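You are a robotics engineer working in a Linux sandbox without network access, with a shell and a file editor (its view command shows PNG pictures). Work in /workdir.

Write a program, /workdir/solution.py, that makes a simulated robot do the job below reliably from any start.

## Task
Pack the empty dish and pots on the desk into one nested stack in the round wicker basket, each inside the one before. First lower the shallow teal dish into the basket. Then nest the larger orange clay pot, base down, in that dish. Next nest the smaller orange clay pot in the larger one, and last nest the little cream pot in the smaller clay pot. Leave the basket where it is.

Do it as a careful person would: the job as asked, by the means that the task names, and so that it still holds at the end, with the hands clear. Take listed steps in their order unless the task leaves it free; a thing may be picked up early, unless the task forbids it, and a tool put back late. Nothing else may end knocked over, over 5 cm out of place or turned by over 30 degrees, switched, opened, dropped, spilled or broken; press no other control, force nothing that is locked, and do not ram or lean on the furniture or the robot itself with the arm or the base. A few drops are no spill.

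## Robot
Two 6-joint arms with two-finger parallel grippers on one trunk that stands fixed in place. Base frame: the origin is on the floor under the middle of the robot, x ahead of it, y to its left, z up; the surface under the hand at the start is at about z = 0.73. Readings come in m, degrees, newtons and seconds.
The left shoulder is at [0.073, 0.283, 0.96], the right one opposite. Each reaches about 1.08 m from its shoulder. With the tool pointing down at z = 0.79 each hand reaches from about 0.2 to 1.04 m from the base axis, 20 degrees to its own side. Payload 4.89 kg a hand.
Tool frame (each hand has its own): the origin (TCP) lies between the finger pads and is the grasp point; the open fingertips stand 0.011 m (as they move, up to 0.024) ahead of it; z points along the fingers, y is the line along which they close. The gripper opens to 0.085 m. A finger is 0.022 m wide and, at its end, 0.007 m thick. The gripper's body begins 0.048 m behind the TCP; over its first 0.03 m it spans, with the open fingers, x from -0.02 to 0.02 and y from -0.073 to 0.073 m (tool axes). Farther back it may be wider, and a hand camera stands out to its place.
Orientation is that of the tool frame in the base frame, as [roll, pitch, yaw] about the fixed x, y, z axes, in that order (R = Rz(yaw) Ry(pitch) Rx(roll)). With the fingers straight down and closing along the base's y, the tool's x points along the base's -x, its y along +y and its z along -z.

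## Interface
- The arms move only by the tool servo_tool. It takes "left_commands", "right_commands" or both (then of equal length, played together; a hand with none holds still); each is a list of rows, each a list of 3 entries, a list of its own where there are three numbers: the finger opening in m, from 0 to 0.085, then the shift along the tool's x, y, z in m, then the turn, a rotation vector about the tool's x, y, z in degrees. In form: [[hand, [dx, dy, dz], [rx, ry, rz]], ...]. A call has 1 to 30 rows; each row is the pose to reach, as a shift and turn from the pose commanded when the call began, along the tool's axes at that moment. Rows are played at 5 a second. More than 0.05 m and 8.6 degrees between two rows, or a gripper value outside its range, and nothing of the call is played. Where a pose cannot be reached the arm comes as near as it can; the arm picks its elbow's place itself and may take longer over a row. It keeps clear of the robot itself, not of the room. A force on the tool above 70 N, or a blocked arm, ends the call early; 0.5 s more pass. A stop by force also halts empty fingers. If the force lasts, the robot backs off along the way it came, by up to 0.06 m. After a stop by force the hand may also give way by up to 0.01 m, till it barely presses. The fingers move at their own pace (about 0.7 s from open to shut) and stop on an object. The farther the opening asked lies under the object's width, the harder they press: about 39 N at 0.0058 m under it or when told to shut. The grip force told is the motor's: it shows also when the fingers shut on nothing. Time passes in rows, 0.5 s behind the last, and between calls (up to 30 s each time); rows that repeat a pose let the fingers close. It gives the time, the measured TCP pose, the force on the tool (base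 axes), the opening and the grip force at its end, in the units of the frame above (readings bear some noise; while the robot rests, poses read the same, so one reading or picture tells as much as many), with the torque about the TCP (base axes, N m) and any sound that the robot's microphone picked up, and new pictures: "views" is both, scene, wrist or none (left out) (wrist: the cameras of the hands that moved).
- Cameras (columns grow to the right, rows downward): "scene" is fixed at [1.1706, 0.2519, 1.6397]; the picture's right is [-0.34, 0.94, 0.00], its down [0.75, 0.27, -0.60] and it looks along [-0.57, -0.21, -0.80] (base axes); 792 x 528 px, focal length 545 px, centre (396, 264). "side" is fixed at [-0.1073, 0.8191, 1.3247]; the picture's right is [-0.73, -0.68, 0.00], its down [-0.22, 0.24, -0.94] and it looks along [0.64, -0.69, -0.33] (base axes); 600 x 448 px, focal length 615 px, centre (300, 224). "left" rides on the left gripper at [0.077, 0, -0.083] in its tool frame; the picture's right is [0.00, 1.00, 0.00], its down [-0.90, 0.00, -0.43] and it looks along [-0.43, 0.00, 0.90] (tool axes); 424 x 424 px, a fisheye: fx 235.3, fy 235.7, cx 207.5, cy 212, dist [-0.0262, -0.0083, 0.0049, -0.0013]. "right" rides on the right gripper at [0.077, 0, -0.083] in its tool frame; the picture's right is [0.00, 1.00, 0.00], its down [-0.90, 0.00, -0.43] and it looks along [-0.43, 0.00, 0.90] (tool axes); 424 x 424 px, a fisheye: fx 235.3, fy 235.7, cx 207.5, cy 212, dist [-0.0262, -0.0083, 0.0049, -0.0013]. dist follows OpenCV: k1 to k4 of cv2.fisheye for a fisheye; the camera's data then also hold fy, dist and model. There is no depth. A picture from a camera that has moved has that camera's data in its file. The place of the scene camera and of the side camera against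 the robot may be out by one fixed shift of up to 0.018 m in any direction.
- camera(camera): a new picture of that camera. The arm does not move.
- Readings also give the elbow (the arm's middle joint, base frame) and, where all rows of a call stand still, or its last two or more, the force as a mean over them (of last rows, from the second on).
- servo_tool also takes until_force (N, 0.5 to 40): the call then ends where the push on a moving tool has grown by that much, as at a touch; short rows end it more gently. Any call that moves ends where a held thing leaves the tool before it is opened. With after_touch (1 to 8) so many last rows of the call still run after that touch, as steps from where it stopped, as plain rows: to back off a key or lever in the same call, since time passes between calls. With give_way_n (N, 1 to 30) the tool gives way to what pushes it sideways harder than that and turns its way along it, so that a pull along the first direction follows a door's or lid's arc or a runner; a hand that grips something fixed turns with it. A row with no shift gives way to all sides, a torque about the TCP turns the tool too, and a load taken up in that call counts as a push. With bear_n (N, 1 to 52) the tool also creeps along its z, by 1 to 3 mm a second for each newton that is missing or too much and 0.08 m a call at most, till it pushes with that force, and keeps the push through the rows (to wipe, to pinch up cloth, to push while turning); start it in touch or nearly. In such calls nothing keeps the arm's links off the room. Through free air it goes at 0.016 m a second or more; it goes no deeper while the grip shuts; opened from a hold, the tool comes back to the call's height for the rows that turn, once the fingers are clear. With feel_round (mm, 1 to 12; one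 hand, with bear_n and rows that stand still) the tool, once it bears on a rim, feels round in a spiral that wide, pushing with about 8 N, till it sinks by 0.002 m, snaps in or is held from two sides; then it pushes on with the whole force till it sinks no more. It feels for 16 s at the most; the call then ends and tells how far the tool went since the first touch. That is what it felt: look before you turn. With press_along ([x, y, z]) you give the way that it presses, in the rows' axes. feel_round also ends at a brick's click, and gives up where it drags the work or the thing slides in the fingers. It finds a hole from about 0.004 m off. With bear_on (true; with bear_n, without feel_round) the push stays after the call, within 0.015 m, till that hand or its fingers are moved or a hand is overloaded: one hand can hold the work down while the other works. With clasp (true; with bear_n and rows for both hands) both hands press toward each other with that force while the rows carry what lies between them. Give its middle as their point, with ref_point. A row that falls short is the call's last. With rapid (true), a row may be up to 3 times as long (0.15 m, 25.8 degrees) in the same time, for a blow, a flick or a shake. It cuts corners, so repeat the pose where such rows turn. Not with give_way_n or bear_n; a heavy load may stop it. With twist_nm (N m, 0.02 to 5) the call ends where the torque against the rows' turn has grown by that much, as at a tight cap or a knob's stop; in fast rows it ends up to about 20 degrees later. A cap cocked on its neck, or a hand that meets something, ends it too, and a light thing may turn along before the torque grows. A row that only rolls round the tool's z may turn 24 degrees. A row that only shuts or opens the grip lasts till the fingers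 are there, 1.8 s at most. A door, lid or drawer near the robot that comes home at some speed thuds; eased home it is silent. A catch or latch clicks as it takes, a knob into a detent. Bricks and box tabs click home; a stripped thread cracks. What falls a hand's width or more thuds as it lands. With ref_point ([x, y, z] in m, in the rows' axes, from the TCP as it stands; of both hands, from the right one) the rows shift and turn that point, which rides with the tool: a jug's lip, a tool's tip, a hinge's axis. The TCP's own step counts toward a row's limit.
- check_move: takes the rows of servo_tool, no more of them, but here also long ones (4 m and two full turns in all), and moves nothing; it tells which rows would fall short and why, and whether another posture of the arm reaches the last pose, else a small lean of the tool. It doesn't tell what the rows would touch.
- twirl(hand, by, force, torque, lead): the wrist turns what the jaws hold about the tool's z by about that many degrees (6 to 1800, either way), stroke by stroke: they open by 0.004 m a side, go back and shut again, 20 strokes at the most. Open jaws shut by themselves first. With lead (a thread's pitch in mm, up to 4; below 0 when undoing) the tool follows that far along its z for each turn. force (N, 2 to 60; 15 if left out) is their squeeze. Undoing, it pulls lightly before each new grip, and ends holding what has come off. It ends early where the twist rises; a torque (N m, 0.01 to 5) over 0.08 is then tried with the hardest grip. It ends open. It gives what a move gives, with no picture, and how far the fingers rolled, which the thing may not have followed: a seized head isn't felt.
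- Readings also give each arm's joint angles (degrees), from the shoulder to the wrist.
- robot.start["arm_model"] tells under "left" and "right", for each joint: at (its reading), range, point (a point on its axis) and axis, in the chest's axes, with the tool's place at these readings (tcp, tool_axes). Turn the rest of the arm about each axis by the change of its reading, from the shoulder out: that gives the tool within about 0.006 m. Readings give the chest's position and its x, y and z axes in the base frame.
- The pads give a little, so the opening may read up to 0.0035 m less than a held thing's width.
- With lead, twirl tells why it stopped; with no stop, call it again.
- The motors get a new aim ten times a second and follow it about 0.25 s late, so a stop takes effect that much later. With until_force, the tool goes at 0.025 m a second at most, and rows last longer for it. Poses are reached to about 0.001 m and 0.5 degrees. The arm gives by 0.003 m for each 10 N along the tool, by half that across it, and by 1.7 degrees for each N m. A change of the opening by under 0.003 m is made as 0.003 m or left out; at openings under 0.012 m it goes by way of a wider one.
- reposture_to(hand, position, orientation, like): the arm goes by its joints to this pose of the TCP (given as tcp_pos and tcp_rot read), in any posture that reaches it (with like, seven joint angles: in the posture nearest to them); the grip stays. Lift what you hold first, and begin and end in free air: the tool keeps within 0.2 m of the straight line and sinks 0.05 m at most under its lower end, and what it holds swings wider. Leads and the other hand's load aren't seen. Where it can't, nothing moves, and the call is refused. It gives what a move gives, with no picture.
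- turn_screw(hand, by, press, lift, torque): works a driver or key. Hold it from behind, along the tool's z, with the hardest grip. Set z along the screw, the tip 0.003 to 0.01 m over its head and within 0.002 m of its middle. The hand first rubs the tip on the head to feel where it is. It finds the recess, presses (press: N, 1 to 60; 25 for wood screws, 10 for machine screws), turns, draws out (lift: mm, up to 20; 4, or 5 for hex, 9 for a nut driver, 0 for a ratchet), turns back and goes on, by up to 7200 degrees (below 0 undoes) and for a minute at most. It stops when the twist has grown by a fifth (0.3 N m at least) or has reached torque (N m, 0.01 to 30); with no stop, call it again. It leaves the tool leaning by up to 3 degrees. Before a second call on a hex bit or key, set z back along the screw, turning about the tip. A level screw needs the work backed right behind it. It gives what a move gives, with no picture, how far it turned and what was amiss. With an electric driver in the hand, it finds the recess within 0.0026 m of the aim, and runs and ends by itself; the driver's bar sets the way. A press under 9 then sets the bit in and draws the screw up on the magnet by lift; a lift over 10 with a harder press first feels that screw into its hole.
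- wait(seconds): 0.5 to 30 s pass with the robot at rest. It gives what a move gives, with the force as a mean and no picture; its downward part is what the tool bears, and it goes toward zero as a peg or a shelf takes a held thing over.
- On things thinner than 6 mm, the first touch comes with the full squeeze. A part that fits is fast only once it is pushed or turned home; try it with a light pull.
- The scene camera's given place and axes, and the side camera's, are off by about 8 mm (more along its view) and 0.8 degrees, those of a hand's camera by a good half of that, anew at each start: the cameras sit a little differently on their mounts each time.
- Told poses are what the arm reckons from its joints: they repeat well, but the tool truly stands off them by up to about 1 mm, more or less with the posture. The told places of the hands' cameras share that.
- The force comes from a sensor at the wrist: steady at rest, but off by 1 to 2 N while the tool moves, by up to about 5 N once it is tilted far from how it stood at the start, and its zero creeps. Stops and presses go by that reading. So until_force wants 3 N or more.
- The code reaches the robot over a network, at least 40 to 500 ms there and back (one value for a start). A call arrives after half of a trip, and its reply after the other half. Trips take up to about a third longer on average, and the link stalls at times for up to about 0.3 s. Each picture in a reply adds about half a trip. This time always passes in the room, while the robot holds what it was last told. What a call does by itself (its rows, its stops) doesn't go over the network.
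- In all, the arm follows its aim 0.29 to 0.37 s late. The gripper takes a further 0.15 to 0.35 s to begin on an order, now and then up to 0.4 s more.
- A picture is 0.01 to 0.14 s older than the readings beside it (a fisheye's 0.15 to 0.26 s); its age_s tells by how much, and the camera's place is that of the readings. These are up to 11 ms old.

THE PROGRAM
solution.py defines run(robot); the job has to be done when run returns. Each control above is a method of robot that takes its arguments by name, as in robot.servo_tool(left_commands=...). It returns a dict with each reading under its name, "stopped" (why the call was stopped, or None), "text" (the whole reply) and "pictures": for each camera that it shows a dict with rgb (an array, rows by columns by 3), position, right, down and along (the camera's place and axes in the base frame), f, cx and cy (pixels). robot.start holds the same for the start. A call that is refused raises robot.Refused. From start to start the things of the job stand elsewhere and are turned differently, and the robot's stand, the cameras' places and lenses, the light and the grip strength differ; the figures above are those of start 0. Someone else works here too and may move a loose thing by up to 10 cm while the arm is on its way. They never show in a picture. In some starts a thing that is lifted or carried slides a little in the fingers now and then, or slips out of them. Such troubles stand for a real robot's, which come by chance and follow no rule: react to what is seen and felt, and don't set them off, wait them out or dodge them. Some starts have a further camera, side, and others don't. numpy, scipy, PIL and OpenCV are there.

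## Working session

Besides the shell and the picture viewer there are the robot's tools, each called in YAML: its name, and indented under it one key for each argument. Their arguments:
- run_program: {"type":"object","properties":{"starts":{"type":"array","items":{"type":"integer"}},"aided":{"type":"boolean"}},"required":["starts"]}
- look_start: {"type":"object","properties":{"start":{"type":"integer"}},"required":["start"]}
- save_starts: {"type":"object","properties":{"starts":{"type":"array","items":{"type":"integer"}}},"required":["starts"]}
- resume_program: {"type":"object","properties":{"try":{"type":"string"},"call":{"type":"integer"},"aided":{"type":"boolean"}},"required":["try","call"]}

Start 0 reads:
clock: 0.0
left_tcp_pos: [0.5936, 0.3365, 1.1221]
left_tcp_rot: [-180.0, 0.0, 180.0]
left_contact_force: [0.0, 0.0, 0.0]
left_moment: [0.0, 0.0, 0.0]
left_gripper_width: 0.0853
left_gripper_force: 0.2
left_joint angles: [-5.5, 4.3, 0.0, 88.6, 92.9, 90.0, -5.4]
left_elbow: [0.092, 0.4162, 1.3842]
right_tcp_pos: [0.5952, -0.296, 1.1279]
right_tcp_rot: [-180.0, 0.0, 180.0]
right_contact_force: [0.0, 0.0, 0.0]
right_moment: [0.0, 0.0, 0.0]
right_gripper_width: 0.0853
right_gripper_force: 0.1
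right_joint angles: [-1.0, 5.6, 0.0, 86.4, 91.9, 90.0, -1.0]
right_elbow: [0.101, -0.414, 1.3829]
chest position: [0.0001, -0.0001, 0.9601]
chest axes: [[1.0, -0.0002, 0.0], [0.0002, 1.0, 0.0], [0.0, 0.0, 1.0]]
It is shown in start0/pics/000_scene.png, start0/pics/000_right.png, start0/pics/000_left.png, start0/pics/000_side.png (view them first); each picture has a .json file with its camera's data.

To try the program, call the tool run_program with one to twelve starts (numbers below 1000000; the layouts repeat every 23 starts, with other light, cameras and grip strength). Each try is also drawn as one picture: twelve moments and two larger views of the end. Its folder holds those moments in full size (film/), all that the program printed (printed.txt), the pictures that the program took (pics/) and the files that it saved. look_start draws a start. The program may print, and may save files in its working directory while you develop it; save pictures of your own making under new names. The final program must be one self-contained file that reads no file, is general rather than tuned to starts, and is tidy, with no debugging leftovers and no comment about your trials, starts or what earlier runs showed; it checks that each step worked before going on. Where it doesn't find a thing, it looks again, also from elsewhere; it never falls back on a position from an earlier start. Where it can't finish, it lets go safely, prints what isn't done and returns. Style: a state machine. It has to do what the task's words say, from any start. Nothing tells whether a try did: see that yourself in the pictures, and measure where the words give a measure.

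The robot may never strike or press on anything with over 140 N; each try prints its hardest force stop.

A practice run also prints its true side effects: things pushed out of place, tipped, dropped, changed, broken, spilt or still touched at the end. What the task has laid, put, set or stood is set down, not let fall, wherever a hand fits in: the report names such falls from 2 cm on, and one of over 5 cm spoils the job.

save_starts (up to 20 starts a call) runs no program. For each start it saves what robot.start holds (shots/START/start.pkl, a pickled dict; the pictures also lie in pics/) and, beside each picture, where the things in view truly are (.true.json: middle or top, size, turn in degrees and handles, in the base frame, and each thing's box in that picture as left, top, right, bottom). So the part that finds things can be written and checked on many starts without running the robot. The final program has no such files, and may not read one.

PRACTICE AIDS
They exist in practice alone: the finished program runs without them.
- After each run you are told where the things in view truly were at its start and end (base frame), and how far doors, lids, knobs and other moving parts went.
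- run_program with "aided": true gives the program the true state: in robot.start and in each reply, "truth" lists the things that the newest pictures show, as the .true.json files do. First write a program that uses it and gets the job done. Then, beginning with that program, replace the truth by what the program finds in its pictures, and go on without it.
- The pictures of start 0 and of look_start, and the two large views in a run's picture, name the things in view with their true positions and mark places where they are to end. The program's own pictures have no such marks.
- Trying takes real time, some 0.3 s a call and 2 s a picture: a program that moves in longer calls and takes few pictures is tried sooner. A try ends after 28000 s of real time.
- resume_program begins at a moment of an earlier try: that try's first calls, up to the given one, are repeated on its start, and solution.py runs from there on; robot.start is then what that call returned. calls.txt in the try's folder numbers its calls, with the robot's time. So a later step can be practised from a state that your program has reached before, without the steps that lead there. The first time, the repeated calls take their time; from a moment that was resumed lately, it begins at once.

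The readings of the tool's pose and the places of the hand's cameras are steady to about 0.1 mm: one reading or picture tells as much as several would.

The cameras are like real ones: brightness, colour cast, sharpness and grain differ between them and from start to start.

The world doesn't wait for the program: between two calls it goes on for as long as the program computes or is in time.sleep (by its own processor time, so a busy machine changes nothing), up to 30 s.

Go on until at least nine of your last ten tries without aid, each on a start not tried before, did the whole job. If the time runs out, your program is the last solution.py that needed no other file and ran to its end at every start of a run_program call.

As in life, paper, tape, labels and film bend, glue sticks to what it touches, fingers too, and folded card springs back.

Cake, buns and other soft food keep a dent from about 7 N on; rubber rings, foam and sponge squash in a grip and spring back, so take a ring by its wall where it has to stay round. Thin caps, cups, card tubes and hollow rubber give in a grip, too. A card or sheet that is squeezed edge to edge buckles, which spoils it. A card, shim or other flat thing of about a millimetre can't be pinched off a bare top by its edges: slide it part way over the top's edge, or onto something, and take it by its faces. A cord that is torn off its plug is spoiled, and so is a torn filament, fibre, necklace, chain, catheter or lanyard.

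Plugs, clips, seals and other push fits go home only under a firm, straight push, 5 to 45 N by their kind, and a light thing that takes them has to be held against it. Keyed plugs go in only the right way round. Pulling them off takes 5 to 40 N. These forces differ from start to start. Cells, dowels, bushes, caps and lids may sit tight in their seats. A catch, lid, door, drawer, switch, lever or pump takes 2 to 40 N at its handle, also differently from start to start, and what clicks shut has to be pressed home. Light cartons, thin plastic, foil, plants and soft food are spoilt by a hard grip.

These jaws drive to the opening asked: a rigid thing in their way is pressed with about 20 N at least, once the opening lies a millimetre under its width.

```bash
cd /workdir; ls -laR . | head -50; for f in start0/pics/*.json; do echo $f; cat $f; echo; done; nproc; free -g; python3 -c "import cv2, scipy, numpy; print(cv2.__version__, scipy.__version__, numpy.__version__)"; python3 --version; pip list 2>/dev/null
```

```text
.:
total 16
drwxr-xr-x  4 agent agent 4096 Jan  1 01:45 .
drwxr-xr-x 22 root  root  4096 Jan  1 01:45 ..
drwxr-xr-x  2 agent agent 4096 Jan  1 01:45 pics
drwxr-xr-x  3 agent agent 4096 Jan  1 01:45 start0

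./pics:
total 8
drwxr-xr-x 2 agent agent 4096 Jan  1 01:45 .
drwxr-xr-x 4 agent agent 4096 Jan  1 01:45 ..

./start0:
total 12
drwxr-xr-x 3 agent agent 4096 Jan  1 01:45 .
drwxr-xr-x 4 agent agent 4096 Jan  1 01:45 ..
drwxr-xr-x 2 agent agent 4096 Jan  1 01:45 pics

./start0/pics:
total 1680
drwxr-xr-x 2 agent agent   4096 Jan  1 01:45 .
drwxr-xr-x 3 agent agent   4096 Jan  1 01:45 ..
-rw-r--r-- 1 agent agent    273 Jan  1  1970 000_left.json
-rw-r--r-- 1 agent agent 271412 Jan  1  1970 000_left.png
-rw-r--r-- 1 agent agent    272 Jan  1  1970 000_right.json
-rw-r--r-- 1 agent agent 296693 Jan  1  1970 000_right.png
-rw-r--r-- 1 agent agent    198 Jan  1  1970 000_scene.json
-rw-r--r-- 1 agent agent 657881 Jan  1  1970 000_scene.png
-rw-r--r-- 1 agent agent    200 Jan  1  1970 000_side.json
-rw-r--r-- 1 agent agent 462086 Jan  1  1970 000_side.png
start0/pics/000_left.json
{"position": [0.5166, 0.3379, 1.2058], "right": [0.0005, 1.0, 0.0004], "down": [0.9027, -0.0006, 0.4302], "along": [0.4302, 0.0001, -0.9027], "f": 235.3, "cx": 207.5, "cy": 212.0, "fy": 235.7, "dist": [-0.0262, -0.0083, 0.0049, -0.0013], "model": "fisheye", "age_s": 0.245}
start0/pics/000_right.json
{"position": [0.5183, -0.2951, 1.2103], "right": [0.0016, 1.0, 0.0], "down": [0.9029, -0.0014, 0.4298], "along": [0.4298, -0.0006, -0.9029], "f": 235.3, "cx": 207.5, "cy": 212.0, "fy": 235.7, "dist": [-0.0262, -0.0083, 0.0049, -0.0013], "model": "fisheye", "age_s": 0.177}
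start0/pics/000_scene.json
{"position": [1.1706, 0.2519, 1.6397], "right": [-0.3435, 0.9392, 0.0], "down": [0.7485, 0.2737, -0.6041], "along": [-0.5673, -0.2075, -0.7969], "f": 545.2, "cx": 396.0, "cy": 264.0, "age_s": 0.103}
start0/pics/000_side.json
{"position": [-0.1073, 0.8191, 1.3247], "right": [-0.7333, -0.6799, 0.0], "down": [-0.2231, 0.2406, -0.9446], "along": [0.6423, -0.6927, -0.3281], "f": 615.4, "cx": 300.0, "cy": 224.0, "age_s": 0.115}
2
               total        used        free      shared  buff/cache   available
Mem:               3           0           3           0           0           3
Swap:              0           0           0
4.12.0 1.16.1 2.3.5
Python 3.13.15
```

View /workdir/start0/pics/000_scene.png

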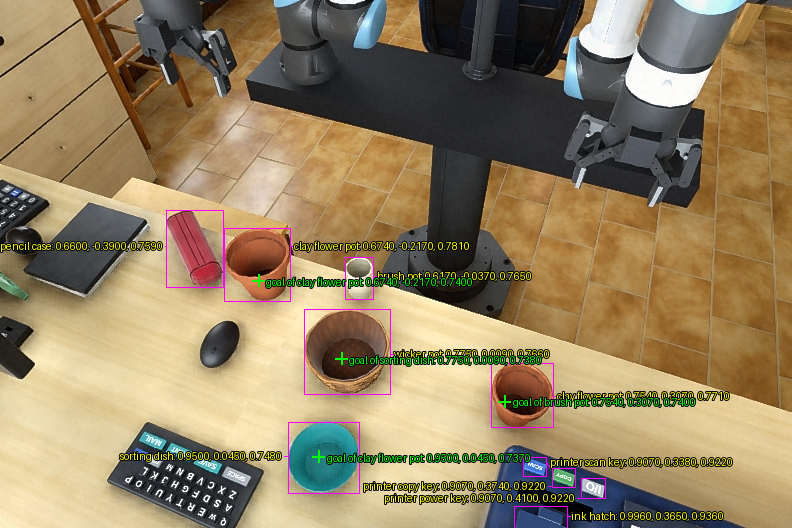

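View /workdir/start0/pics/000_right.png

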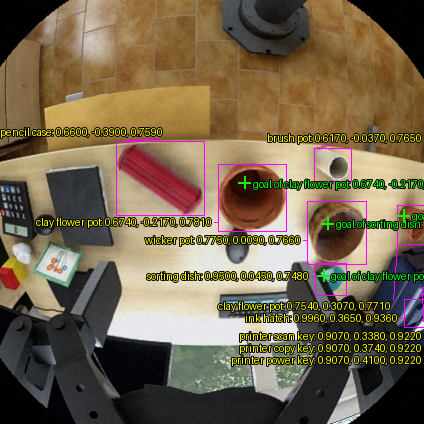

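View /workdir/start0/pics/000_left.png

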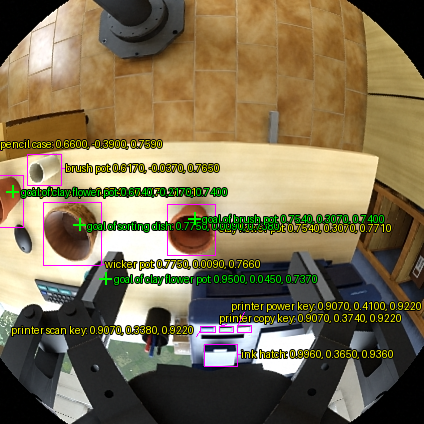

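View /workdir/start0/pics/000_side.png

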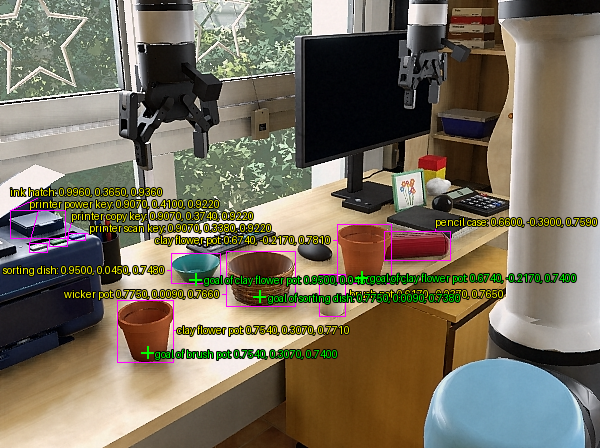

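save_starts:
  starts: [0,1,2,3,4,5,6,7,8,9,10,11,12,13,14,15,16,17,18,19]

```text
shots/0: start.pkl, pics/000_scene.true.json, pics/000_right.true.json, pics/000_left.true.json, pics/000_side.true.json
shots/1: start.pkl, pics/000_scene.true.json, pics/000_right.true.json, pics/000_left.true.json, pics/000_side.true.json
shots/2: start.pkl, pics/000_scene.true.json, pics/000_right.true.json, pics/000_left.true.json, pics/000_side.true.json
shots/3: start.pkl, pics/000_scene.true.json, pics/000_right.true.json, pics/000_left.true.json, pics/000_side.true.json
shots/4: start.pkl, pics/000_scene.true.json, pics/000_right.true.json, pics/000_left.true.json, pics/000_side.true.json
shots/5: start.pkl, pics/000_scene.true.json, pics/000_right.true.json, pics/000_left.true.json, pics/000_side.true.json
shots/6: start.pkl, pics/000_scene.true.json, pics/000_right.true.json, pics/000_left.true.json, pics/000_side.true.json
shots/7: start.pkl, pics/000_scene.true.json, pics/000_right.true.json, pics/000_left.true.json, pics/000_side.true.json
shots/8: start.pkl, pics/000_scene.true.json, pics/000_right.true.json, pics/000_left.true.json, pics/000_side.true.json
shots/9: start.pkl, pics/000_scene.true.json, pics/000_right.true.json, pics/000_left.true.json, pics/000_side.true.json
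shots/10: start.pkl, pics/000_scene.true.json, pics/000_right.true.json, pics/000_left.true.json, pics/000_side.true.json
shots/11: start.pkl, pics/000_scene.true.json, pics/000_right.true.json, pics/000_left.true.json, pics/000_side.true.json
shots/12: start.pkl, pics/000_scene.true.json, pics/000_right.true.json, pics/000_left.true.json, pics/000_side.true.json
shots/13: start.pkl, pics/000_scene.true.json, pics/000_right.true.json, pics/000_left.true.json, pics/000_side.true.json
shots/14: start.pkl, pics/000_scene.true.json, pics/000_right.true.json, pics/000_left.true.json, pics/000_side.true.json
shots/15: start.pkl, pics/000_scene.true.json, pics/000_right.true.json, pics/000_left.true.json, pics/000_side.true.json
shots/16: start.pkl, pics/000_scene.true.json, pics/000_right.true.json, pics/000_left.true.json, pics/000_side.true.json
shots/17: start.pkl, pics/000_scene.true.json, pics/000_right.true.json, pics/000_left.true.json, pics/000_side.true.json
shots/18: start.pkl, pics/000_scene.true.json, pics/000_right.true.json, pics/000_left.true.json, pics/000_side.true.json
shots/19: start.pkl, pics/000_scene.true.json, pics/000_right.true.json, pics/000_left.true.json, pics/000_side.true.json
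```

save_starts:
  starts: [20,21,22,23,24,25,26,27,28,29,30,31,32,33,34,35,36,37,38,39]

```text
shots/20: start.pkl, pics/000_scene.true.json, pics/000_right.true.json, pics/000_left.true.json, pics/000_side.true.json
shots/21: start.pkl, pics/000_scene.true.json, pics/000_right.true.json, pics/000_left.true.json, pics/000_side.true.json
shots/22: start.pkl, pics/000_scene.true.json, pics/000_right.true.json, pics/000_left.true.json, pics/000_side.true.json
shots/23: start.pkl, pics/000_scene.true.json, pics/000_right.true.json, pics/000_left.true.json, pics/000_side.true.json
shots/24: start.pkl, pics/000_scene.true.json, pics/000_right.true.json, pics/000_left.true.json, pics/000_side.true.json
shots/25: start.pkl, pics/000_scene.true.json, pics/000_right.true.json, pics/000_left.true.json, pics/000_side.true.json
shots/26: start.pkl, pics/000_scene.true.json, pics/000_right.true.json, pics/000_left.true.json, pics/000_side.true.json
shots/27: start.pkl, pics/000_scene.true.json, pics/000_right.true.json, pics/000_left.true.json, pics/000_side.true.json
shots/28: start.pkl, pics/000_scene.true.json, pics/000_right.true.json, pics/000_left.true.json, pics/000_side.true.json
shots/29: start.pkl, pics/000_scene.true.json, pics/000_right.true.json, pics/000_left.true.json, pics/000_side.true.json
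shots/30: start.pkl, pics/000_scene.true.json, pics/000_right.true.json, pics/000_left.true.json, pics/000_side.true.json
shots/31: start.pkl, pics/000_scene.true.json, pics/000_right.true.json, pics/000_left.true.json, pics/000_side.true.json
shots/32: start.pkl, pics/000_scene.true.json, pics/000_right.true.json, pics/000_left.true.json, pics/000_side.true.json
shots/33: start.pkl, pics/000_scene.true.json, pics/000_right.true.json, pics/000_left.true.json, pics/000_side.true.json
shots/34: start.pkl, pics/000_scene.true.json, pics/000_right.true.json, pics/000_left.true.json, pics/000_side.true.json
shots/35: start.pkl, pics/000_scene.true.json, pics/000_right.true.json, pics/000_left.true.json, pics/000_side.true.json
shots/36: start.pkl, pics/000_scene.true.json, pics/000_right.true.json, pics/000_left.true.json, pics/000_side.true.json
shots/37: start.pkl, pics/000_scene.true.json, pics/000_right.true.json, pics/000_left.true.json, pics/000_side.true.json
shots/38: start.pkl, pics/000_scene.true.json, pics/000_right.true.json, pics/000_left.true.json, pics/000_side.true.json
shots/39: start.pkl, pics/000_scene.true.json, pics/000_right.true.json, pics/000_left.true.json, pics/000_side.true.json
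```

```bash
cd /workdir; ls shots/0 shots/0/pics; cat shots/0/pics/000_scene.true.json; python3 -c "
import pickle
s=pickle.load(open('shots/0/start.pkl','rb'))
for k,v in s.items():
    if k=='pictures':
        for c,p in v.items(): print(c,{a:(b if a!='rgb' else b.shape) for a,b in p.items()})
    else: print(k,':',v)
"
```

```text
shots/0:
pics
start.pkl

shots/0/pics:
000_left.json
000_left.png
000_left.true.json
000_right.json
000_right.png
000_right.true.json
000_scene.json
000_scene.png
000_scene.true.json
000_side.json
000_side.png
000_side.true.json
{"time_s": 0.0, "things": [{"name": "sorting dish", "centre": [0.95, 0.045, 0.748], "size": [0.11, 0.11, 0.036], "yaw": -78.0, "tilt": 0, "foot_top_z": [0.73, 0.766], "box": [288, 422, 359, 493]}, {"name": "wicker pot", "centre": [0.775, 0.009, 0.766], "size": [0.14, 0.133, 0.071], "yaw": -17.0, "tilt": 0, "foot_top_z": [0.73, 0.801], "box": [304, 309, 390, 394]}, {"name": "clay flower pot", "centre": [0.674, -0.217, 0.781], "size": [0.121, 0.121, 0.103], "yaw": 142.0, "tilt": 0, "foot_top_z": [0.73, 0.833], "box": [224, 228, 290, 301]}, {"name": "clay flower pot", "centre": [0.754, 0.307, 0.771], "size": [0.096, 0.096, 0.082], "yaw": -131.0, "tilt": 0, "foot_top_z": [0.73, 0.812], "box": [491, 363, 553, 427]}, {"name": "brush pot", "centre": [0.617, -0.037, 0.765], "size": [0.052, 0.049, 0.07], "yaw": 177.0, "tilt": 0, "foot_top_z": [0.73, 0.8], "box": [345, 257, 373, 299]}, {"name": "printer scan key", "centre": [0.907, 0.338, 0.922], "handles": [[0.907, 0.338, 0.925]], "moves": "slides", "axis": [0.0, 0.0, -1.0], "now": -0.0, "shut_open": [0.0, 0.002], "box": [523, 457, 546, 476]}, {"name": "printer copy key", "centre": [0.907, 0.374, 0.922], "handles": [[0.907, 0.374, 0.925]], "moves": "slides", "axis": [0.0,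 0.0, -1.0], "now": -0.0, "shut_open": [0.0, 0.002], "box": [552, 468, 575, 487]}, {"name": "printer power key", "centre": [0.907, 0.41, 0.922], "handles": [[0.907, 0.41, 0.925]], "moves": "slides", "axis": [0.0, 0.0, -1.0], "now": -0.0, "shut_open": [0.0, 0.002], "box": [581, 478, 605, 498]}, {"name": "pencil case", "centre": [0.66, -0.39, 0.759], "corners": [[0.733, -0.335, 0.758], [0.696, -0.306, 0.758], [0.587, -0.445, 0.758], [0.624, -0.474, 0.758]], "top_z": 0.786, "box": [166, 210, 223, 287]}, {"name": "ink hatch", "centre": [0.996, 0.365, 0.936], "handles": [[0.961, 0.365, 0.94]], "moves": "turns", "axis": [0.0, 1.0, 0.0], "pivot": [1.038, 0.365, 0.942], "now": -0.0, "shut_open": [0.0, 95.0], "box": [514, 506, 567, 528]}]}stopped : None
text : clock: 0.0
left_tcp_pos: [0.5936, 0.3365, 1.1221]
left_tcp_rot: [-180.0, 0.0, 180.0]
left_contact_force: [0.0, 0.0, 0.0]
left_moment: [0.0, 0.0, 0.0]
left_gripper_width: 0.0853
left_gripper_force: 0.2
left_joint angles: [-5.5, 4.3, 0.0, 88.6, 92.9, 90.0, -5.4]
left_elbow: [0.092, 0.4162, 1.3842]
right_tcp_pos: [0.5952, -0.296, 1.1279]
right_tcp_rot: [-180.0, 0.0, 180.0]
right_contact_force: [0.0, 0.0, 0.0]
right_moment: [0.0, 0.0, 0.0]
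right_gripper_width: 0.0853
right_gripper_force: 0.1
right_joint angles: [-1.0, 5.6, 0.0, 86.4, 91.9, 90.0, -1.0]
right_elbow: [0.101, -0.414, 1.3829]
chest position: [0.0001, -0.0001, 0.9601]
chest axes: [[1.0, -0.0002, 0.0], [0.0002, 1.0, 0.0], [0.0, 0.0, 1.0]]
clock : 0.0
left_tcp_pos : [0.5936, 0.3365, 1.1221]
left_tcp_rot : [-180.0, 0.0, 180.0]
left_contact_force : [0.0, 0.0, 0.0]
left_moment : [0.0, 0.0, 0.0]
left_gripper_width : 0.0853
left_gripper_force : 0.2
left_joint angles : [-5.5, 4.3, 0.0, 88.6, 92.9, 90.0, -5.4]
left_elbow : [0.092, 0.4162, 1.3842]
right_tcp_pos : [0.5952, -0.296, 1.1279]
right_tcp_rot : [-180.0, 0.0, 180.0]
right_contact_force : [0.0, 0.0, 0.0]
right_moment : [0.0, 0.0, 0.0]
right_gripper_width : 0.0853
right_gripper_force : 0.1
right_joint angles : [-1.0, 5.6, 0.0, 86.4, 91.9, 90.0, -1.0]
right_elbow : [0.101, -0.414, 1.3829]
chest position : [0.0001, -0.0001, 0.9601]
chest axes : [[1.0, -0.0002, 0.0], [0.0002, 1.0, 0.0], [0.0, 0.0, 1.0]]
scene {'position': array([1.1706, 0.2519, 1.6397]), 'right': array([-0.3435,  0.9392,  0.    ]), 'down': array([ 0.7485,  0.2737, -0.6041]), 'along': array([-0.5673, -0.2075, -0.7969]), 'f': 545.2, 'cx': 396.0, 'cy': 264.0, 'age_s': 0.103, 'rgb': (528, 792, 3)}
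right {'position': array([ 0.5183, -0.2951,  1.2103]), 'right': array([0.0016, 1.    , 0.    ]), 'down': array([ 0.9029, -0.0014,  0.4298]), 'along': array([ 4.298e-01, -6.000e-04, -9.029e-01]), 'f': 235.3, 'cx': 207.5, 'cy': 212.0, 'fy': 235.7, 'dist': array([-0.0262, -0.0083,  0.0049, -0.0013]), 'model': 'fisheye', 'age_s': 0.177, 'rgb': (424, 424, 3)}
left {'position': array([0.5166, 0.3379, 1.2058]), 'right': array([5.e-04, 1.e+00, 4.e-04]), 'down': array([ 9.027e-01, -6.000e-04,  4.302e-01]), 'along': array([ 4.302e-01,  1.000e-04, -9.027e-01]), 'f': 235.3, 'cx': 207.5, 'cy': 212.0, 'fy': 235.7, 'dist': array([-0.0262, -0.0083,  0.0049, -0.0013]), 'model': 'fisheye', 'age_s': 0.245, 'rgb': (424, 424, 3)}
side {'position': array([-0.1073,  0.8191,  1.3247]), 'right': array([-0.7333, -0.6799,  0.    ]), 'down': array([-0.2231,  0.2406, -0.9446]), 'along': array([ 0.6423, -0.6927, -0.3281]), 'f': 615.4, 'cx': 300.0, 'cy': 224.0, 'age_s': 0.115, 'rgb': (448, 600, 3)}
arm_model : {'left': {'at': [-5.45, 4.27, 0.0, 88.61, 92.88, 90.02, -5.42], 'range': [[-170.0, 170.0], [-95.0, 112.0], [0.0, 0.0], [2.0, 164.0], [-66.0, 273.0], [-170.0, 170.0], [-175.0, 175.0]], 'point': [[0.06, 0.42, 0.0], [0.0731, 0.2826, 0.0], [0.0731, 0.2826, 0.0], [0.0922, 0.416, 0.4238], [0.4819, 0.4532, 0.4041], [0.494, 0.3268, 0.4041], [0.5935, 0.3364, 0.3041]], 'axis': [[0.0, 0.0, -1.0], [-0.095, 0.9955, 0.0], [0.0, 0.0, 0.0], [-0.095, 0.9955, 0.0], [0.095, -0.9955, 0.0], [0.9955, 0.095, 0.0], [0.0, -0.0004, 1.0]], 'slides': [False, False, False, False, False, False, False], 'tcp': [0.5935, 0.3364, 0.1621], 'tool_axes': [[-1.0, -0.0005, 0.0], [-0.0005, 1.0, 0.0004], [0.0, 0.0004, -1.0]]}, 'right': {'at': [-1.05, 5.56, 0.0, 86.36, 91.91, 90.0, -1.03], 'range': [[-170.0, 170.0], [-95.0, 112.0], [0.0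, 0.0], [2.0, 164.0], [-66.0, 273.0], [-170.0, 170.0], [-175.0, 175.0]], 'point': [[0.06, -0.42, 0.0], [0.0625, -0.282, 0.0], [0.0625, -0.282, 0.0], [0.1013, -0.4138, 0.423], [0.493, -0.4209, 0.4098], [0.4953, -0.2939, 0.4099], [0.5953, -0.2958, 0.3098]], 'axis': [[0.0, 0.0, 1.0], [0.0183, 0.9998, 0.0], [0.0, 0.0, 0.0], [0.0183, 0.9998, 0.0], [-0.0183, -0.9998, 0.0], [-0.9998, 0.0183, 0.0002], [-0.0002, 0.0, -1.0]], 'slides': [False, False, False, False, False, False, False], 'tcp': [0.5953, -0.2958, 0.1678], 'tool_axes': [[-1.0, 0.0003, 0.0002], [0.0003, 1.0, 0.0], [-0.0002, 0.0, -1.0]]}}
```

```bash
cd /workdir; ls; python3 -c "
import json,pickle,glob
for i in range(40):
    s=pickle.load(open(f'shots/{i}/start.pkl','rb'))
    th={}
    for f in glob.glob(f'shots/{i}/pics/*.true.json'):
        for t in json.load(open(f))['things']:
            th[(t['name'],tuple(t['centre']))]=t
    print(i, list(s['pictures']), s['pictures']['scene']['position'], s['pictures']['scene']['f'], s['left_tcp_pos'], s['right_tcp_pos'], s['chest position'])
    if i<26:
      for k,t in sorted(th.items()):
        if 'size' in t: print('    ',t['name'],t['centre'],t['size'],t['yaw'],t['foot_top_z'])
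      print('      other:',[ (t['name'],t['centre']) for k,t in sorted(th.items()) if 'size' not in t and 'key' not in t['name']])
"
```

```text
pics
shots
start0
0 ['scene', 'right', 'left', 'side'] [1.1706 0.2519 1.6397] 545.2 [0.5936, 0.3365, 1.1221] [0.5952, -0.296, 1.1279] [0.0001, -0.0001, 0.9601]
     brush pot [0.617, -0.037, 0.765] [0.052, 0.049, 0.07] 177.0 [0.73, 0.8]
     clay flower pot [0.674, -0.217, 0.781] [0.121, 0.121, 0.103] 142.0 [0.73, 0.833]
     clay flower pot [0.754, 0.307, 0.771] [0.096, 0.096, 0.082] -131.0 [0.73, 0.812]
     sorting dish [0.95, 0.045, 0.748] [0.11, 0.11, 0.036] -78.0 [0.73, 0.766]
     wicker pot [0.775, 0.009, 0.766] [0.14, 0.133, 0.071] -17.0 [0.73, 0.801]
      other: [('ink hatch', [0.996, 0.365, 0.936]), ('pencil case', [0.66, -0.39, 0.759])]
1 ['scene', 'right', 'left', 'side'] [ 0.7605 -0.7938  1.7795] 725.3 [0.5813, 0.3745, 1.0739] [0.524, -0.1987, 1.1272] [0.0002, -0.0, 0.9599]
     brush pot [0.629, 0.062, 0.765] [0.052, 0.049, 0.07] -18.0 [0.73, 0.8]
     clay flower pot [0.66, -0.18, 0.781] [0.121, 0.121, 0.103] -90.0 [0.73, 0.833]
     clay flower pot [0.713, 0.175, 0.771] [0.096, 0.096, 0.082] -7.0 [0.73, 0.812]
     sorting dish [0.789, 0.41, 0.748] [0.11, 0.11, 0.036] 59.0 [0.73, 0.766]
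     wicker pot [0.903, -0.078, 0.766] [0.14, 0.133, 0.071] 175.0 [0.73, 0.801]
      other: [('ink hatch', [0.996, 0.365, 0.936]), ('pencil case', [0.66, -0.39, 0.759]), ('printer output flap', [0.886, 0.535, 0.814])]
2 ['scene', 'right', 'left', 'side'] [0.9034 0.6867 1.8048] 725.3 [0.5358, 0.1645, 1.1251] [0.4855, -0.2801, 1.1419] [0.0001, 0.0001, 0.9599]
     brush pot [0.682, -0.059, 0.765] [0.052, 0.049, 0.07] 98.0 [0.73, 0.8]
     clay flower pot [0.647, 0.126, 0.771] [0.096, 0.096, 0.082] -19.0 [0.73, 0.812]
     clay flower pot [0.66, -0.23, 0.781] [0.121, 0.121, 0.103] -90.0 [0.73, 0.833]
     sorting dish [0.842, 0.082, 0.748] [0.11, 0.11, 0.036] -178.0 [0.73, 0.766]
     wicker pot [0.886, -0.09, 0.766] [0.14, 0.133, 0.071] 52.0 [0.73, 0.801]
      other: []
3 ['scene', 'right', 'left', 'side'] [ 1.0335 -0.4335  1.5279] 587.6 [0.5474, 0.375, 1.0873] [0.5377, -0.1592, 1.1427] [0.0, 0.0, 0.9599]
     brush pot [0.616, 0.099, 0.765] [0.052, 0.049, 0.07] 106.0 [0.73, 0.8]
     clay flower pot [0.663, -0.196, 0.781] [0.121, 0.121, 0.103] -63.0 [0.73, 0.833]
     clay flower pot [0.743, 0.372, 0.771] [0.096, 0.096, 0.082] 107.0 [0.73, 0.812]
     sorting dish [0.866, 0.177, 0.748] [0.11, 0.11, 0.036] 85.0 [0.73, 0.766]
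     wicker pot [0.756, 0.0, 0.766] [0.14, 0.133, 0.071] -71.0 [0.73, 0.801]
      other: []
4 ['scene', 'right', 'left', 'side'] [ 0.8367 -0.4897  1.6277] 559.5 [0.5838, 0.3291, 1.0746] [0.5344, -0.1685, 1.1253] [0.0001, -0.0001, 0.9599]
     brush pot [0.692, 0.036, 0.765] [0.052, 0.049, 0.07] -65.0 [0.73, 0.8]
     clay flower pot [0.726, -0.222, 0.781] [0.121, 0.121, 0.103] -84.0 [0.73, 0.833]
     clay flower pot [0.726, 0.177, 0.771] [0.096, 0.096, 0.082] 12.0 [0.73, 0.812]
     sorting dish [1.011, 0.158, 0.748] [0.11, 0.11, 0.036] -120.0 [0.73, 0.766]
     wicker pot [0.889, -0.051, 0.766] [0.14, 0.133, 0.071] -170.0 [0.73, 0.801]
      other: []
5 ['scene', 'right', 'left', 'side'] [ 0.8778 -0.6151  1.471 ] 561.5 [0.4888, 0.2733, 1.1152] [0.5444, -0.1326, 1.095] [-0.0001, -0.0001, 0.9599]
     brush pot [0.602, -0.025, 0.765] [0.052, 0.049, 0.07] 147.0 [0.73, 0.8]
     clay flower pot [0.6, 0.319, 0.771] [0.096, 0.096, 0.082] -20.0 [0.73, 0.812]
     clay flower pot [0.617, -0.248, 0.781] [0.121, 0.121, 0.103] -18.0 [0.73, 0.833]
     computer mouse [0.779, -0.274, 0.747] [0.06, 0.1, 0.036] -86.0 [0.72, 0.775]
     sorting dish [0.762, 0.329, 0.748] [0.11, 0.11, 0.036] -90.0 [0.73, 0.766]
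     wicker pot [0.846, -0.023, 0.766] [0.14, 0.133, 0.071] -78.0 [0.73, 0.801]
      other: []
6 ['scene', 'right', 'left', 'side'] [ 0.7219 -0.6273  1.3701] 568.3 [0.6484, 0.4119, 1.0692] [0.5423, -0.1424, 1.1428] [-0.0001, -0.0, 0.9599]
     brush pot [0.671, -0.022, 0.765] [0.052, 0.049, 0.07] -33.0 [0.73, 0.8]
     clay flower pot [0.71, -0.18, 0.781] [0.121, 0.121, 0.103] -90.0 [0.73, 0.833]
     clay flower pot [0.742, 0.398, 0.771] [0.096, 0.096, 0.082] -154.0 [0.73, 0.812]
     sorting dish [0.703, 0.128, 0.748] [0.11, 0.11, 0.036] -15.0 [0.73, 0.766]
     wicker pot [0.869, -0.052, 0.766] [0.14, 0.133, 0.071] -108.0 [0.73, 0.801]
      other: [('ink hatch', [1.046, 0.365, 0.936]), ('printer output flap', [0.936, 0.535, 0.814])]
7 ['scene', 'right', 'left', 'side'] [1.0813 0.4854 1.6256] 524.5 [0.6455, 0.3112, 1.044] [0.543, -0.1397, 1.129] [0.0, 0.0001, 0.9601]
     brush pot [0.591, -0.022, 0.765] [0.052, 0.049, 0.07] 119.0 [0.73, 0.8]
     clay flower pot [0.597, -0.158, 0.781] [0.121, 0.121, 0.103] 75.0 [0.73, 0.833]
     clay flower pot [0.726, 0.363, 0.771] [0.096, 0.096, 0.082] -105.0 [0.73, 0.812]
     sorting dish [0.914, 0.224, 0.748] [0.11, 0.11, 0.036] 23.0 [0.73, 0.766]
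     wicker pot [0.713, 0.053, 0.766] [0.14, 0.133, 0.071] -95.0 [0.73, 0.801]
      other: [('ink hatch', [0.946, 0.415, 0.936]), ('pencil case', [0.61, -0.34, 0.759]), ('printer output flap', [0.836, 0.585, 0.814])]
8 ['scene', 'right', 'left', 'side'] [0.8125 0.5868 1.6032] 516.4 [0.5217, 0.2821, 1.1325] [0.5461, -0.1258, 1.1506] [-0.0001, 0.0, 0.9599]
     brush pot [0.616, -0.054, 0.765] [0.052, 0.049, 0.07] 90.0 [0.73, 0.8]
     clay flower pot [0.634, 0.178, 0.771] [0.096, 0.096, 0.082] -7.0 [0.73, 0.812]
     clay flower pot [0.66, -0.18, 0.781] [0.121, 0.121, 0.103] -90.0 [0.73, 0.833]
     sorting dish [0.707, 0.347, 0.748] [0.11, 0.11, 0.036] -5.0 [0.73, 0.766]
     wicker pot [0.851, -0.001, 0.766] [0.14, 0.133, 0.071] 160.0 [0.73, 0.801]
      other: []
9 ['scene', 'right', 'left', 'side'] [1.0232 0.3623 1.5602] 565.6 [0.5617, 0.2125, 1.1034] [0.6346, -0.2817, 1.051] [0.0001, 0.0001, 0.96]
     brush pot [0.657, -0.115, 0.765] [0.052, 0.049, 0.07] -164.0 [0.73, 0.8]
     clay flower pot [0.687, -0.282, 0.781] [0.121, 0.121, 0.103] 175.0 [0.73, 0.833]
     clay flower pot [0.706, 0.209, 0.771] [0.096, 0.096, 0.082] -87.0 [0.73, 0.812]
     computer mouse [0.829, -0.274, 0.747] [0.06, 0.1, 0.036] -86.0 [0.72, 0.775]
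     sorting dish [0.873, 0.094, 0.748] [0.11, 0.11, 0.036] -156.0 [0.73, 0.766]
     wicker pot [0.853, -0.087, 0.766] [0.14, 0.133, 0.071] -174.0 [0.73, 0.801]
      other: [('pencil case', [0.66, -0.44, 0.759])]
10 ['scene', 'right', 'left', 'side'] [ 1.0106 -0.5768  1.4465] 651.0 [0.5577, 0.2405, 1.0674] [0.5416, -0.1441, 1.0577] [-0.0001, -0.0001, 0.96]
     brush pot [0.588, 0.082, 0.765] [0.052, 0.049, 0.07] -33.0 [0.73, 0.8]
     clay flower pot [0.62, 0.246, 0.771] [0.096, 0.096, 0.082] 136.0 [0.73, 0.812]
     clay flower pot [0.625, -0.195, 0.781] [0.121, 0.121, 0.103] -29.0 [0.73, 0.833]
     computer mouse [0.779, -0.224, 0.747] [0.06, 0.1, 0.036] -86.0 [0.72, 0.775]
     sorting dish [0.918, 0.163, 0.748] [0.11, 0.11, 0.036] -122.0 [0.73, 0.766]
     wicker pot [0.723, -0.001, 0.766] [0.14, 0.133, 0.071] 70.0 [0.73, 0.801]
      other: [('ink hatch', [0.946, 0.365, 0.936]), ('pencil case', [0.61, -0.39, 0.759])]
11 ['scene', 'right', 'left', 'side'] [ 0.8366 -0.3844  1.6304] 501.0 [0.4838, 0.2835, 1.1425] [0.5944, -0.2411, 1.1271] [-0.0, 0.0001, 0.9599]
     brush pot [0.671, 0.121, 0.765] [0.052, 0.049, 0.07] -32.0 [0.73, 0.8]
     clay flower pot [0.649, -0.049, 0.781] [0.121, 0.121, 0.103] -82.0 [0.73, 0.833]
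     clay flower pot [0.798, 0.333, 0.771] [0.096, 0.096, 0.082] 18.0 [0.73, 0.812]
     computer mouse [0.829, -0.224, 0.747] [0.06, 0.1, 0.036] -86.0 [0.72, 0.775]
     sorting dish [0.812, 0.121, 0.748] [0.11, 0.11, 0.036] -135.0 [0.73, 0.766]
     wicker pot [0.881, -0.082, 0.766] [0.14, 0.133, 0.071] -66.0 [0.73, 0.801]
      other: [('pencil case', [0.66, -0.39, 0.759])]
12 ['scene', 'right', 'left', 'side'] [ 1.0056 -0.4941  1.4985] 605.4 [0.5096, 0.2337, 1.1151] [0.6022, -0.2433, 1.0723] [-0.0, 0.0, 0.96]
     brush pot [0.729, 0.098, 0.765] [0.052, 0.049, 0.07] 31.0 [0.73, 0.8]
     clay flower pot [0.591, -0.176, 0.781] [0.121, 0.121, 0.103] -87.0 [0.73, 0.833]
     clay flower pot [0.649, 0.247, 0.771] [0.096, 0.096, 0.082] 166.0 [0.73, 0.812]
     computer mouse [0.779, -0.274, 0.747] [0.06, 0.1, 0.036] -86.0 [0.72, 0.775]
     sorting dish [0.884, 0.133, 0.748] [0.11, 0.11, 0.036] 57.0 [0.73, 0.766]
     wicker pot [0.816, -0.054, 0.766] [0.14, 0.133, 0.071] 93.0 [0.73, 0.801]
      other: [('pencil case', [0.61, -0.44, 0.759])]
13 ['scene', 'right', 'left', 'side'] [0.8466 0.6351 1.5435] 535.6 [0.5054, 0.2423, 1.046] [0.6598, -0.238, 1.0606] [0.0, 0.0003, 0.96]
     brush pot [0.69, 0.153, 0.765] [0.052, 0.049, 0.07] -85.0 [0.73, 0.8]
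     clay flower pot [0.64, -0.117, 0.781] [0.121, 0.121, 0.103] 6.0 [0.73, 0.833]
     clay flower pot [0.755, 0.343, 0.771] [0.096, 0.096, 0.082] -45.0 [0.73, 0.812]
     computer mouse [0.829, -0.224, 0.747] [0.06, 0.1, 0.036] -86.0 [0.72, 0.775]
     sorting dish [0.882, 0.162, 0.748] [0.11, 0.11, 0.036] -149.0 [0.73, 0.766]
     wicker pot [0.869, -0.02, 0.766] [0.14, 0.133, 0.071] 12.0 [0.73, 0.801]
      other: [('pencil case', [0.66, -0.39, 0.759])]
14 ['scene', 'right', 'left', 'side'] [1.1035 0.0199 1.6552] 632.5 [0.4881, 0.3491, 1.1048] [0.5487, -0.1138, 1.1102] [0.0002, -0.0002, 0.9601]
     brush pot [0.67, 0.053, 0.765] [0.052, 0.049, 0.07] 92.0 [0.73, 0.8]
     clay flower pot [0.61, -0.18, 0.781] [0.121, 0.121, 0.103] -90.0 [0.73, 0.833]
     clay flower pot [0.654, 0.415, 0.771] [0.096, 0.096, 0.082] -96.0 [0.73, 0.812]
     computer mouse [0.779, -0.224, 0.747] [0.06, 0.1, 0.036] -86.0 [0.72, 0.775]
     sorting dish [0.669, 0.258, 0.748] [0.11, 0.11, 0.036] -73.0 [0.73, 0.766]
     wicker pot [0.775, -0.088, 0.766] [0.14, 0.133, 0.071] -103.0 [0.73, 0.801]
      other: []
15 ['scene', 'right', 'left', 'side'] [ 0.9099 -0.4147  1.5335] 510.7 [0.4948, 0.401, 1.1456] [0.554, -0.0876, 1.0496] [0.0001, -0.0001, 0.96]
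     brush pot [0.645, 0.078, 0.765] [0.052, 0.049, 0.07] -49.0 [0.73, 0.8]
     clay flower pot [0.687, -0.12, 0.781] [0.121, 0.121, 0.103] -20.0 [0.73, 0.833]
     clay flower pot [0.688, 0.398, 0.771] [0.096, 0.096, 0.082] -110.0 [0.73, 0.812]
     computer mouse [0.829, -0.174, 0.747] [0.06, 0.1, 0.036] -86.0 [0.72, 0.775]
     sorting dish [0.759, 0.231, 0.748] [0.11, 0.11, 0.036] -101.0 [0.73, 0.766]
     wicker pot [0.818, 0.063, 0.766] [0.14, 0.133, 0.071] 165.0 [0.73, 0.801]
      other: [('pencil case', [0.66, -0.34, 0.759])]
16 ['scene', 'right', 'left', 'side'] [ 0.8265 -0.6856  1.7186] 725.3 [0.6699, 0.3773, 1.0953] [0.5341, -0.1702, 1.0629] [0.0001, 0.0001, 0.9599]
     brush pot [0.729, -0.118, 0.765] [0.052, 0.049, 0.07] 140.0 [0.73, 0.8]
     clay flower pot [0.593, -0.021, 0.781] [0.121, 0.121, 0.103] 15.0 [0.73, 0.833]
     clay flower pot [0.623, 0.34, 0.771] [0.096, 0.096, 0.082] -18.0 [0.73, 0.812]
     computer mouse [0.779, -0.224, 0.747] [0.06, 0.1, 0.036] -86.0 [0.72, 0.775]
     sorting dish [0.723, 0.174, 0.748] [0.11, 0.11, 0.036] -166.0 [0.73, 0.766]
     wicker pot [0.75, 0.0, 0.766] [0.14, 0.133, 0.071] -90.0 [0.73, 0.801]
      other: [('ink hatch', [0.946, 0.365, 0.936]), ('pencil case', [0.61, -0.39, 0.759]), ('printer output flap', [0.836, 0.535, 0.814]), ('scanner lid', [0.992, 0.604, 0.929]), ('shopping note', [1.084, 0.351, 0.961]), ('water bill', [0.992, 0.604, 0.936])]
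17 ['scene', 'right', 'left', 'side'] [1.0587 0.8152 1.8072] 725.3 [0.5427, 0.3141, 1.1195] [0.5385, -0.1561, 1.0934] [-0.0001, 0.0001, 0.9602]
     brush pot [0.793, 0.128, 0.765] [0.052, 0.049, 0.07] 132.0 [0.73, 0.8]
     clay flower pot [0.69, 0.2, 0.771] [0.096, 0.096, 0.082] -90.0 [0.73, 0.812]
     clay flower pot [0.716, -0.201, 0.781] [0.121, 0.121, 0.103] 160.0 [0.73, 0.833]
     sorting dish [0.762, 0.332, 0.748] [0.11, 0.11, 0.036] -164.0 [0.73, 0.766]
     wicker pot [0.905, -0.043, 0.766] [0.14, 0.133, 0.071] 46.0 [0.73, 0.801]
      other: [('pencil case', [0.71, -0.39, 0.759])]
18 ['scene', 'right', 'left', 'side'] [1.0922 0.3369 1.5487] 627.1 [0.5419, 0.2507, 1.093] [0.5469, -0.1233, 1.1323] [0.0001, -0.0001, 0.96]
     brush pot [0.595, 0.058, 0.765] [0.052, 0.049, 0.07] -92.0 [0.73, 0.8]
     clay flower pot [0.608, 0.17, 0.771] [0.096, 0.096, 0.082] 85.0 [0.73, 0.812]
     clay flower pot [0.644, -0.171, 0.781] [0.121, 0.121, 0.103] 89.0 [0.73, 0.833]
     sorting dish [0.738, 0.308, 0.748] [0.11, 0.11, 0.036] 73.0 [0.73, 0.766]
     wicker pot [0.777, 0.005, 0.766] [0.14, 0.133, 0.071] 135.0 [0.73, 0.801]
      other: [('ink hatch', [0.946, 0.365, 0.936])]
19 ['scene', 'right', 'left', 'side'] [0.9914 0.6206 1.5177] 651.8 [0.5062, 0.3189, 1.1532] [0.5775, -0.1442, 1.0959] [-0.0002, 0.0001, 0.9599]
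     brush pot [0.613, 0.039, 0.765] [0.052, 0.049, 0.07] -2.0 [0.73, 0.8]
     clay flower pot [0.697, 0.329, 0.771] [0.096, 0.096, 0.082] -178.0 [0.73, 0.812]
     clay flower pot [0.704, -0.087, 0.781] [0.121, 0.121, 0.103] 87.0 [0.73, 0.833]
     computer mouse [0.829, -0.224, 0.747] [0.06, 0.1, 0.036] -86.0 [0.72, 0.775]
     sorting dish [0.771, 0.196, 0.748] [0.11, 0.11, 0.036] 97.0 [0.73, 0.766]
     wicker pot [0.863, -0.087, 0.766] [0.14, 0.133, 0.071] -3.0 [0.73, 0.801]
      other: [('pencil case', [0.66, -0.39, 0.759])]
20 ['scene', 'right', 'left', 'side'] [0.5003 0.5979 1.5258] 635.4 [0.5094, 0.2337, 1.1373] [0.5278, -0.1871, 1.132] [0.0001, -0.0, 0.96]
     brush pot [0.763, 0.14, 0.765] [0.052, 0.049, 0.07] 26.0 [0.73, 0.8]
     clay flower pot [0.698, -0.143, 0.781] [0.121, 0.121, 0.103] -162.0 [0.73, 0.833]
     clay flower pot [0.796, 0.274, 0.771] [0.096, 0.096, 0.082] -15.0 [0.73, 0.812]
     sorting dish [0.954, 0.189, 0.748] [0.11, 0.11, 0.036] -66.0 [0.73, 0.766]
     wicker pot [0.905, -0.008, 0.766] [0.14, 0.133, 0.071] -27.0 [0.73, 0.801]
      other: []
21 ['scene', 'right', 'left', 'side'] [0.9886 0.6761 1.5362] 621.5 [0.6671, 0.3171, 1.0551] [0.5285, -0.1872, 1.083] [0.0, -0.0, 0.96]
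     brush pot [0.686, -0.002, 0.765] [0.052, 0.049, 0.07] 129.0 [0.73, 0.8]
     clay flower pot [0.686, -0.166, 0.781] [0.121, 0.121, 0.103] 173.0 [0.73, 0.833]
     clay flower pot [0.689, 0.353, 0.771] [0.096, 0.096, 0.082] 50.0 [0.73, 0.812]
     sorting dish [0.972, 0.189, 0.748] [0.11, 0.11, 0.036] -8.0 [0.73, 0.766]
     wicker pot [0.864, -0.085, 0.766] [0.14, 0.133, 0.071] 16.0 [0.73, 0.801]
      other: [('ink hatch', [0.996, 0.365, 0.936]), ('pencil case', [0.66, -0.39, 0.759]), ('printer output flap', [0.886, 0.535, 0.814])]
22 ['scene', 'right', 'left', 'side'] [ 1.1222 -0.2365  1.6098] 502.2 [0.6303, 0.4079, 1.0775] [0.564, -0.1857, 1.0699] [0.0001, 0.0003, 0.96]
     brush pot [0.742, 0.064, 0.765] [0.052, 0.049, 0.07] 144.0 [0.73, 0.8]
     clay flower pot [0.704, -0.168, 0.781] [0.121, 0.121, 0.103] 28.0 [0.73, 0.833]
     clay flower pot [0.773, 0.375, 0.771] [0.096, 0.096, 0.082] -163.0 [0.73, 0.812]
     sorting dish [0.738, 0.226, 0.748] [0.11, 0.11, 0.036] -19.0 [0.73, 0.766]
     wicker pot [0.894, -0.099, 0.766] [0.14, 0.133, 0.071] 80.0 [0.73, 0.801]
      other: [('ink hatch', [1.046, 0.315, 0.936]), ('pencil case', [0.71, -0.44, 0.759]), ('printer output flap', [0.936, 0.485, 0.814])]
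23 ['scene', 'right', 'left', 'side'] [1.1555 0.315  1.6265] 555.5 [0.5622, 0.3217, 1.1481] [0.5897, -0.2665, 1.1134] [0.0001, 0.0, 0.9598]
     brush pot [0.617, -0.037, 0.765] [0.052, 0.049, 0.07] 177.0 [0.73, 0.8]
     clay flower pot [0.674, -0.217, 0.781] [0.121, 0.121, 0.103] 142.0 [0.73, 0.833]
     clay flower pot [0.754, 0.307, 0.771] [0.096, 0.096, 0.082] -131.0 [0.73, 0.812]
     computer mouse [0.829, -0.224, 0.747] [0.06, 0.1, 0.036] -86.0 [0.72, 0.775]
     sorting dish [0.95, 0.045, 0.748] [0.11, 0.11, 0.036] -78.0 [0.73, 0.766]
     wicker pot [0.775, 0.009, 0.766] [0.14, 0.133, 0.071] -17.0 [0.73, 0.801]
      other: [('pencil case', [0.66, -0.39, 0.759])]
24 ['scene', 'right', 'left', 'side'] [0.8686 0.7248 1.5787] 500.2 [0.4973, 0.3364, 1.0943] [0.5408, -0.1464, 1.1021] [0.0, 0.0001, 0.9598]
     brush pot [0.629, 0.062, 0.765] [0.052, 0.049, 0.07] -18.0 [0.73, 0.8]
     clay flower pot [0.66, -0.18, 0.781] [0.121, 0.121, 0.103] -90.0 [0.73, 0.833]
     clay flower pot [0.713, 0.175, 0.771] [0.096, 0.096, 0.082] -7.0 [0.73, 0.812]
     sorting dish [0.789, 0.41, 0.748] [0.11, 0.11, 0.036] 59.0 [0.73, 0.766]
     wicker pot [0.903, -0.078, 0.766] [0.14, 0.133, 0.071] 175.0 [0.73, 0.801]
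      other: [('pencil case', [0.66, -0.39, 0.759])]
25 ['scene', 'right', 'left', 'side'] [0.7787 0.4264 1.6075] 638.8 [0.5725, 0.2427, 1.0891] [0.5153, -0.2211, 1.0618] [0.0001, -0.0001, 0.9599]
     brush pot [0.682, -0.059, 0.765] [0.052, 0.049, 0.07] 98.0 [0.73, 0.8]
     clay flower pot [0.647, 0.126, 0.771] [0.096, 0.096, 0.082] -19.0 [0.73, 0.812]
     clay flower pot [0.66, -0.23, 0.781] [0.121, 0.121, 0.103] -90.0 [0.73, 0.833]
     computer mouse [0.829, -0.274, 0.747] [0.06, 0.1, 0.036] -86.0 [0.72, 0.775]
     sorting dish [0.842, 0.082, 0.748] [0.11, 0.11, 0.036] -178.0 [0.73, 0.766]
     wicker pot [0.886, -0.09, 0.766] [0.14, 0.133, 0.071] 52.0 [0.73, 0.801]
      other: [('pencil case', [0.66, -0.44, 0.759])]
26 ['scene', 'right', 'left', 'side'] [ 1.0427 -0.3416  1.5931] 593.5 [0.6404, 0.4072, 1.0976] [0.539, -0.1534, 1.0509] [0.0, -0.0001, 0.96]
27 ['scene', 'right', 'left', 'side'] [ 1.0607 -0.5444  1.5175] 641.4 [0.6593, 0.3646, 1.0593] [0.5371, -0.161, 1.1053] [-0.0001, -0.0002, 0.96]
28 ['scene', 'right', 'left', 'side'] [ 0.8129 -0.4769  1.6278] 519.7 [0.565, 0.331, 1.0573] [0.5453, -0.1293, 1.0491] [0.0001, 0.0, 0.9601]
29 ['scene', 'right', 'left', 'side'] [ 0.9904 -0.4347  1.5367] 522.3 [0.5581, 0.3347, 1.0722] [0.5338, -0.1696, 1.1007] [0.0001, 0.0001, 0.9599]
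30 ['scene', 'right', 'left', 'side'] [0.7097 0.667  1.6214] 538.5 [0.5211, 0.3391, 1.0802] [0.5354, -0.1668, 1.1447] [0.0, 0.0001, 0.9597]
31 ['scene', 'right', 'left', 'side'] [ 0.6316 -0.4107  1.6274] 557.1 [0.5369, 0.3292, 1.0901] [0.5453, -0.1319, 1.0568] [0.0001, 0.0002, 0.9601]
32 ['scene', 'right', 'left', 'side'] [0.7928 0.5077 1.5264] 539.0 [0.5496, 0.239, 1.152] [0.6056, -0.3094, 1.0652] [0.0002, 0.0001, 0.9601]
33 ['scene', 'right', 'left', 'side'] [ 0.6285 -0.6619  1.4428] 605.0 [0.4982, 0.2583, 1.0756] [0.5731, -0.167, 1.0933] [-0.0001, 0.0, 0.9597]
34 ['scene', 'right', 'left', 'side'] [1.1835 0.2397 1.6273] 627.6 [0.6036, 0.3834, 1.0469] [0.6517, -0.1884, 1.0614] [-0.0, 0.0001, 0.96]
35 ['scene', 'right', 'left', 'side'] [ 0.798  -0.5621  1.5234] 623.7 [0.5435, 0.2753, 1.1293] [0.5295, -0.186, 1.0809] [0.0001, -0.0001, 0.96]
36 ['scene', 'right', 'left', 'side'] [ 0.8533 -0.3666  1.6202] 527.1 [0.6052, 0.3608, 1.1252] [0.5462, -0.1253, 1.0736] [-0.0001, 0.0001, 0.9599]
37 ['scene', 'right', 'left', 'side'] [1.1172 0.4081 1.5861] 636.8 [0.541, 0.3498, 1.0736] [0.5932, -0.1619, 1.1081] [-0.0002, 0.0001, 0.9599]
38 ['scene', 'right', 'left', 'side'] [ 0.9469 -0.2992  1.6095] 553.4 [0.6153, 0.3892, 1.1377] [0.6225, -0.1618, 1.0454] [-0.0001, -0.0001, 0.9599]
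39 ['scene', 'right', 'left', 'side'] [0.9561 0.5134 1.4957] 640.6 [0.4942, 0.2647, 1.118] [0.5262, -0.1926, 1.0516] [-0.0002, -0.0002, 0.96]
```

```bash
cd /workdir; mkdir -p dev/out; python3 -c "
import cv2,numpy as np
for name,ids in (('a',range(0,12)),('b',range(12,24))):
    ims=[]
    for i in ids:
        im=cv2.imread(f'shots/{i}/pics/000_scene.png'); im=cv2.resize(im,(594,396),interpolation=cv2.INTER_AREA)
        cv2.putText(im,str(i),(5,25),0,0.9,(0,255,255),2); ims.append(im)
    cv2.imwrite(f'dev/out/scenes_{name}.jpg',np.vstack([np.hstack(ims[r*3:r*3+3]) for r in range(4)]))
"
```

```text
(no output)
```

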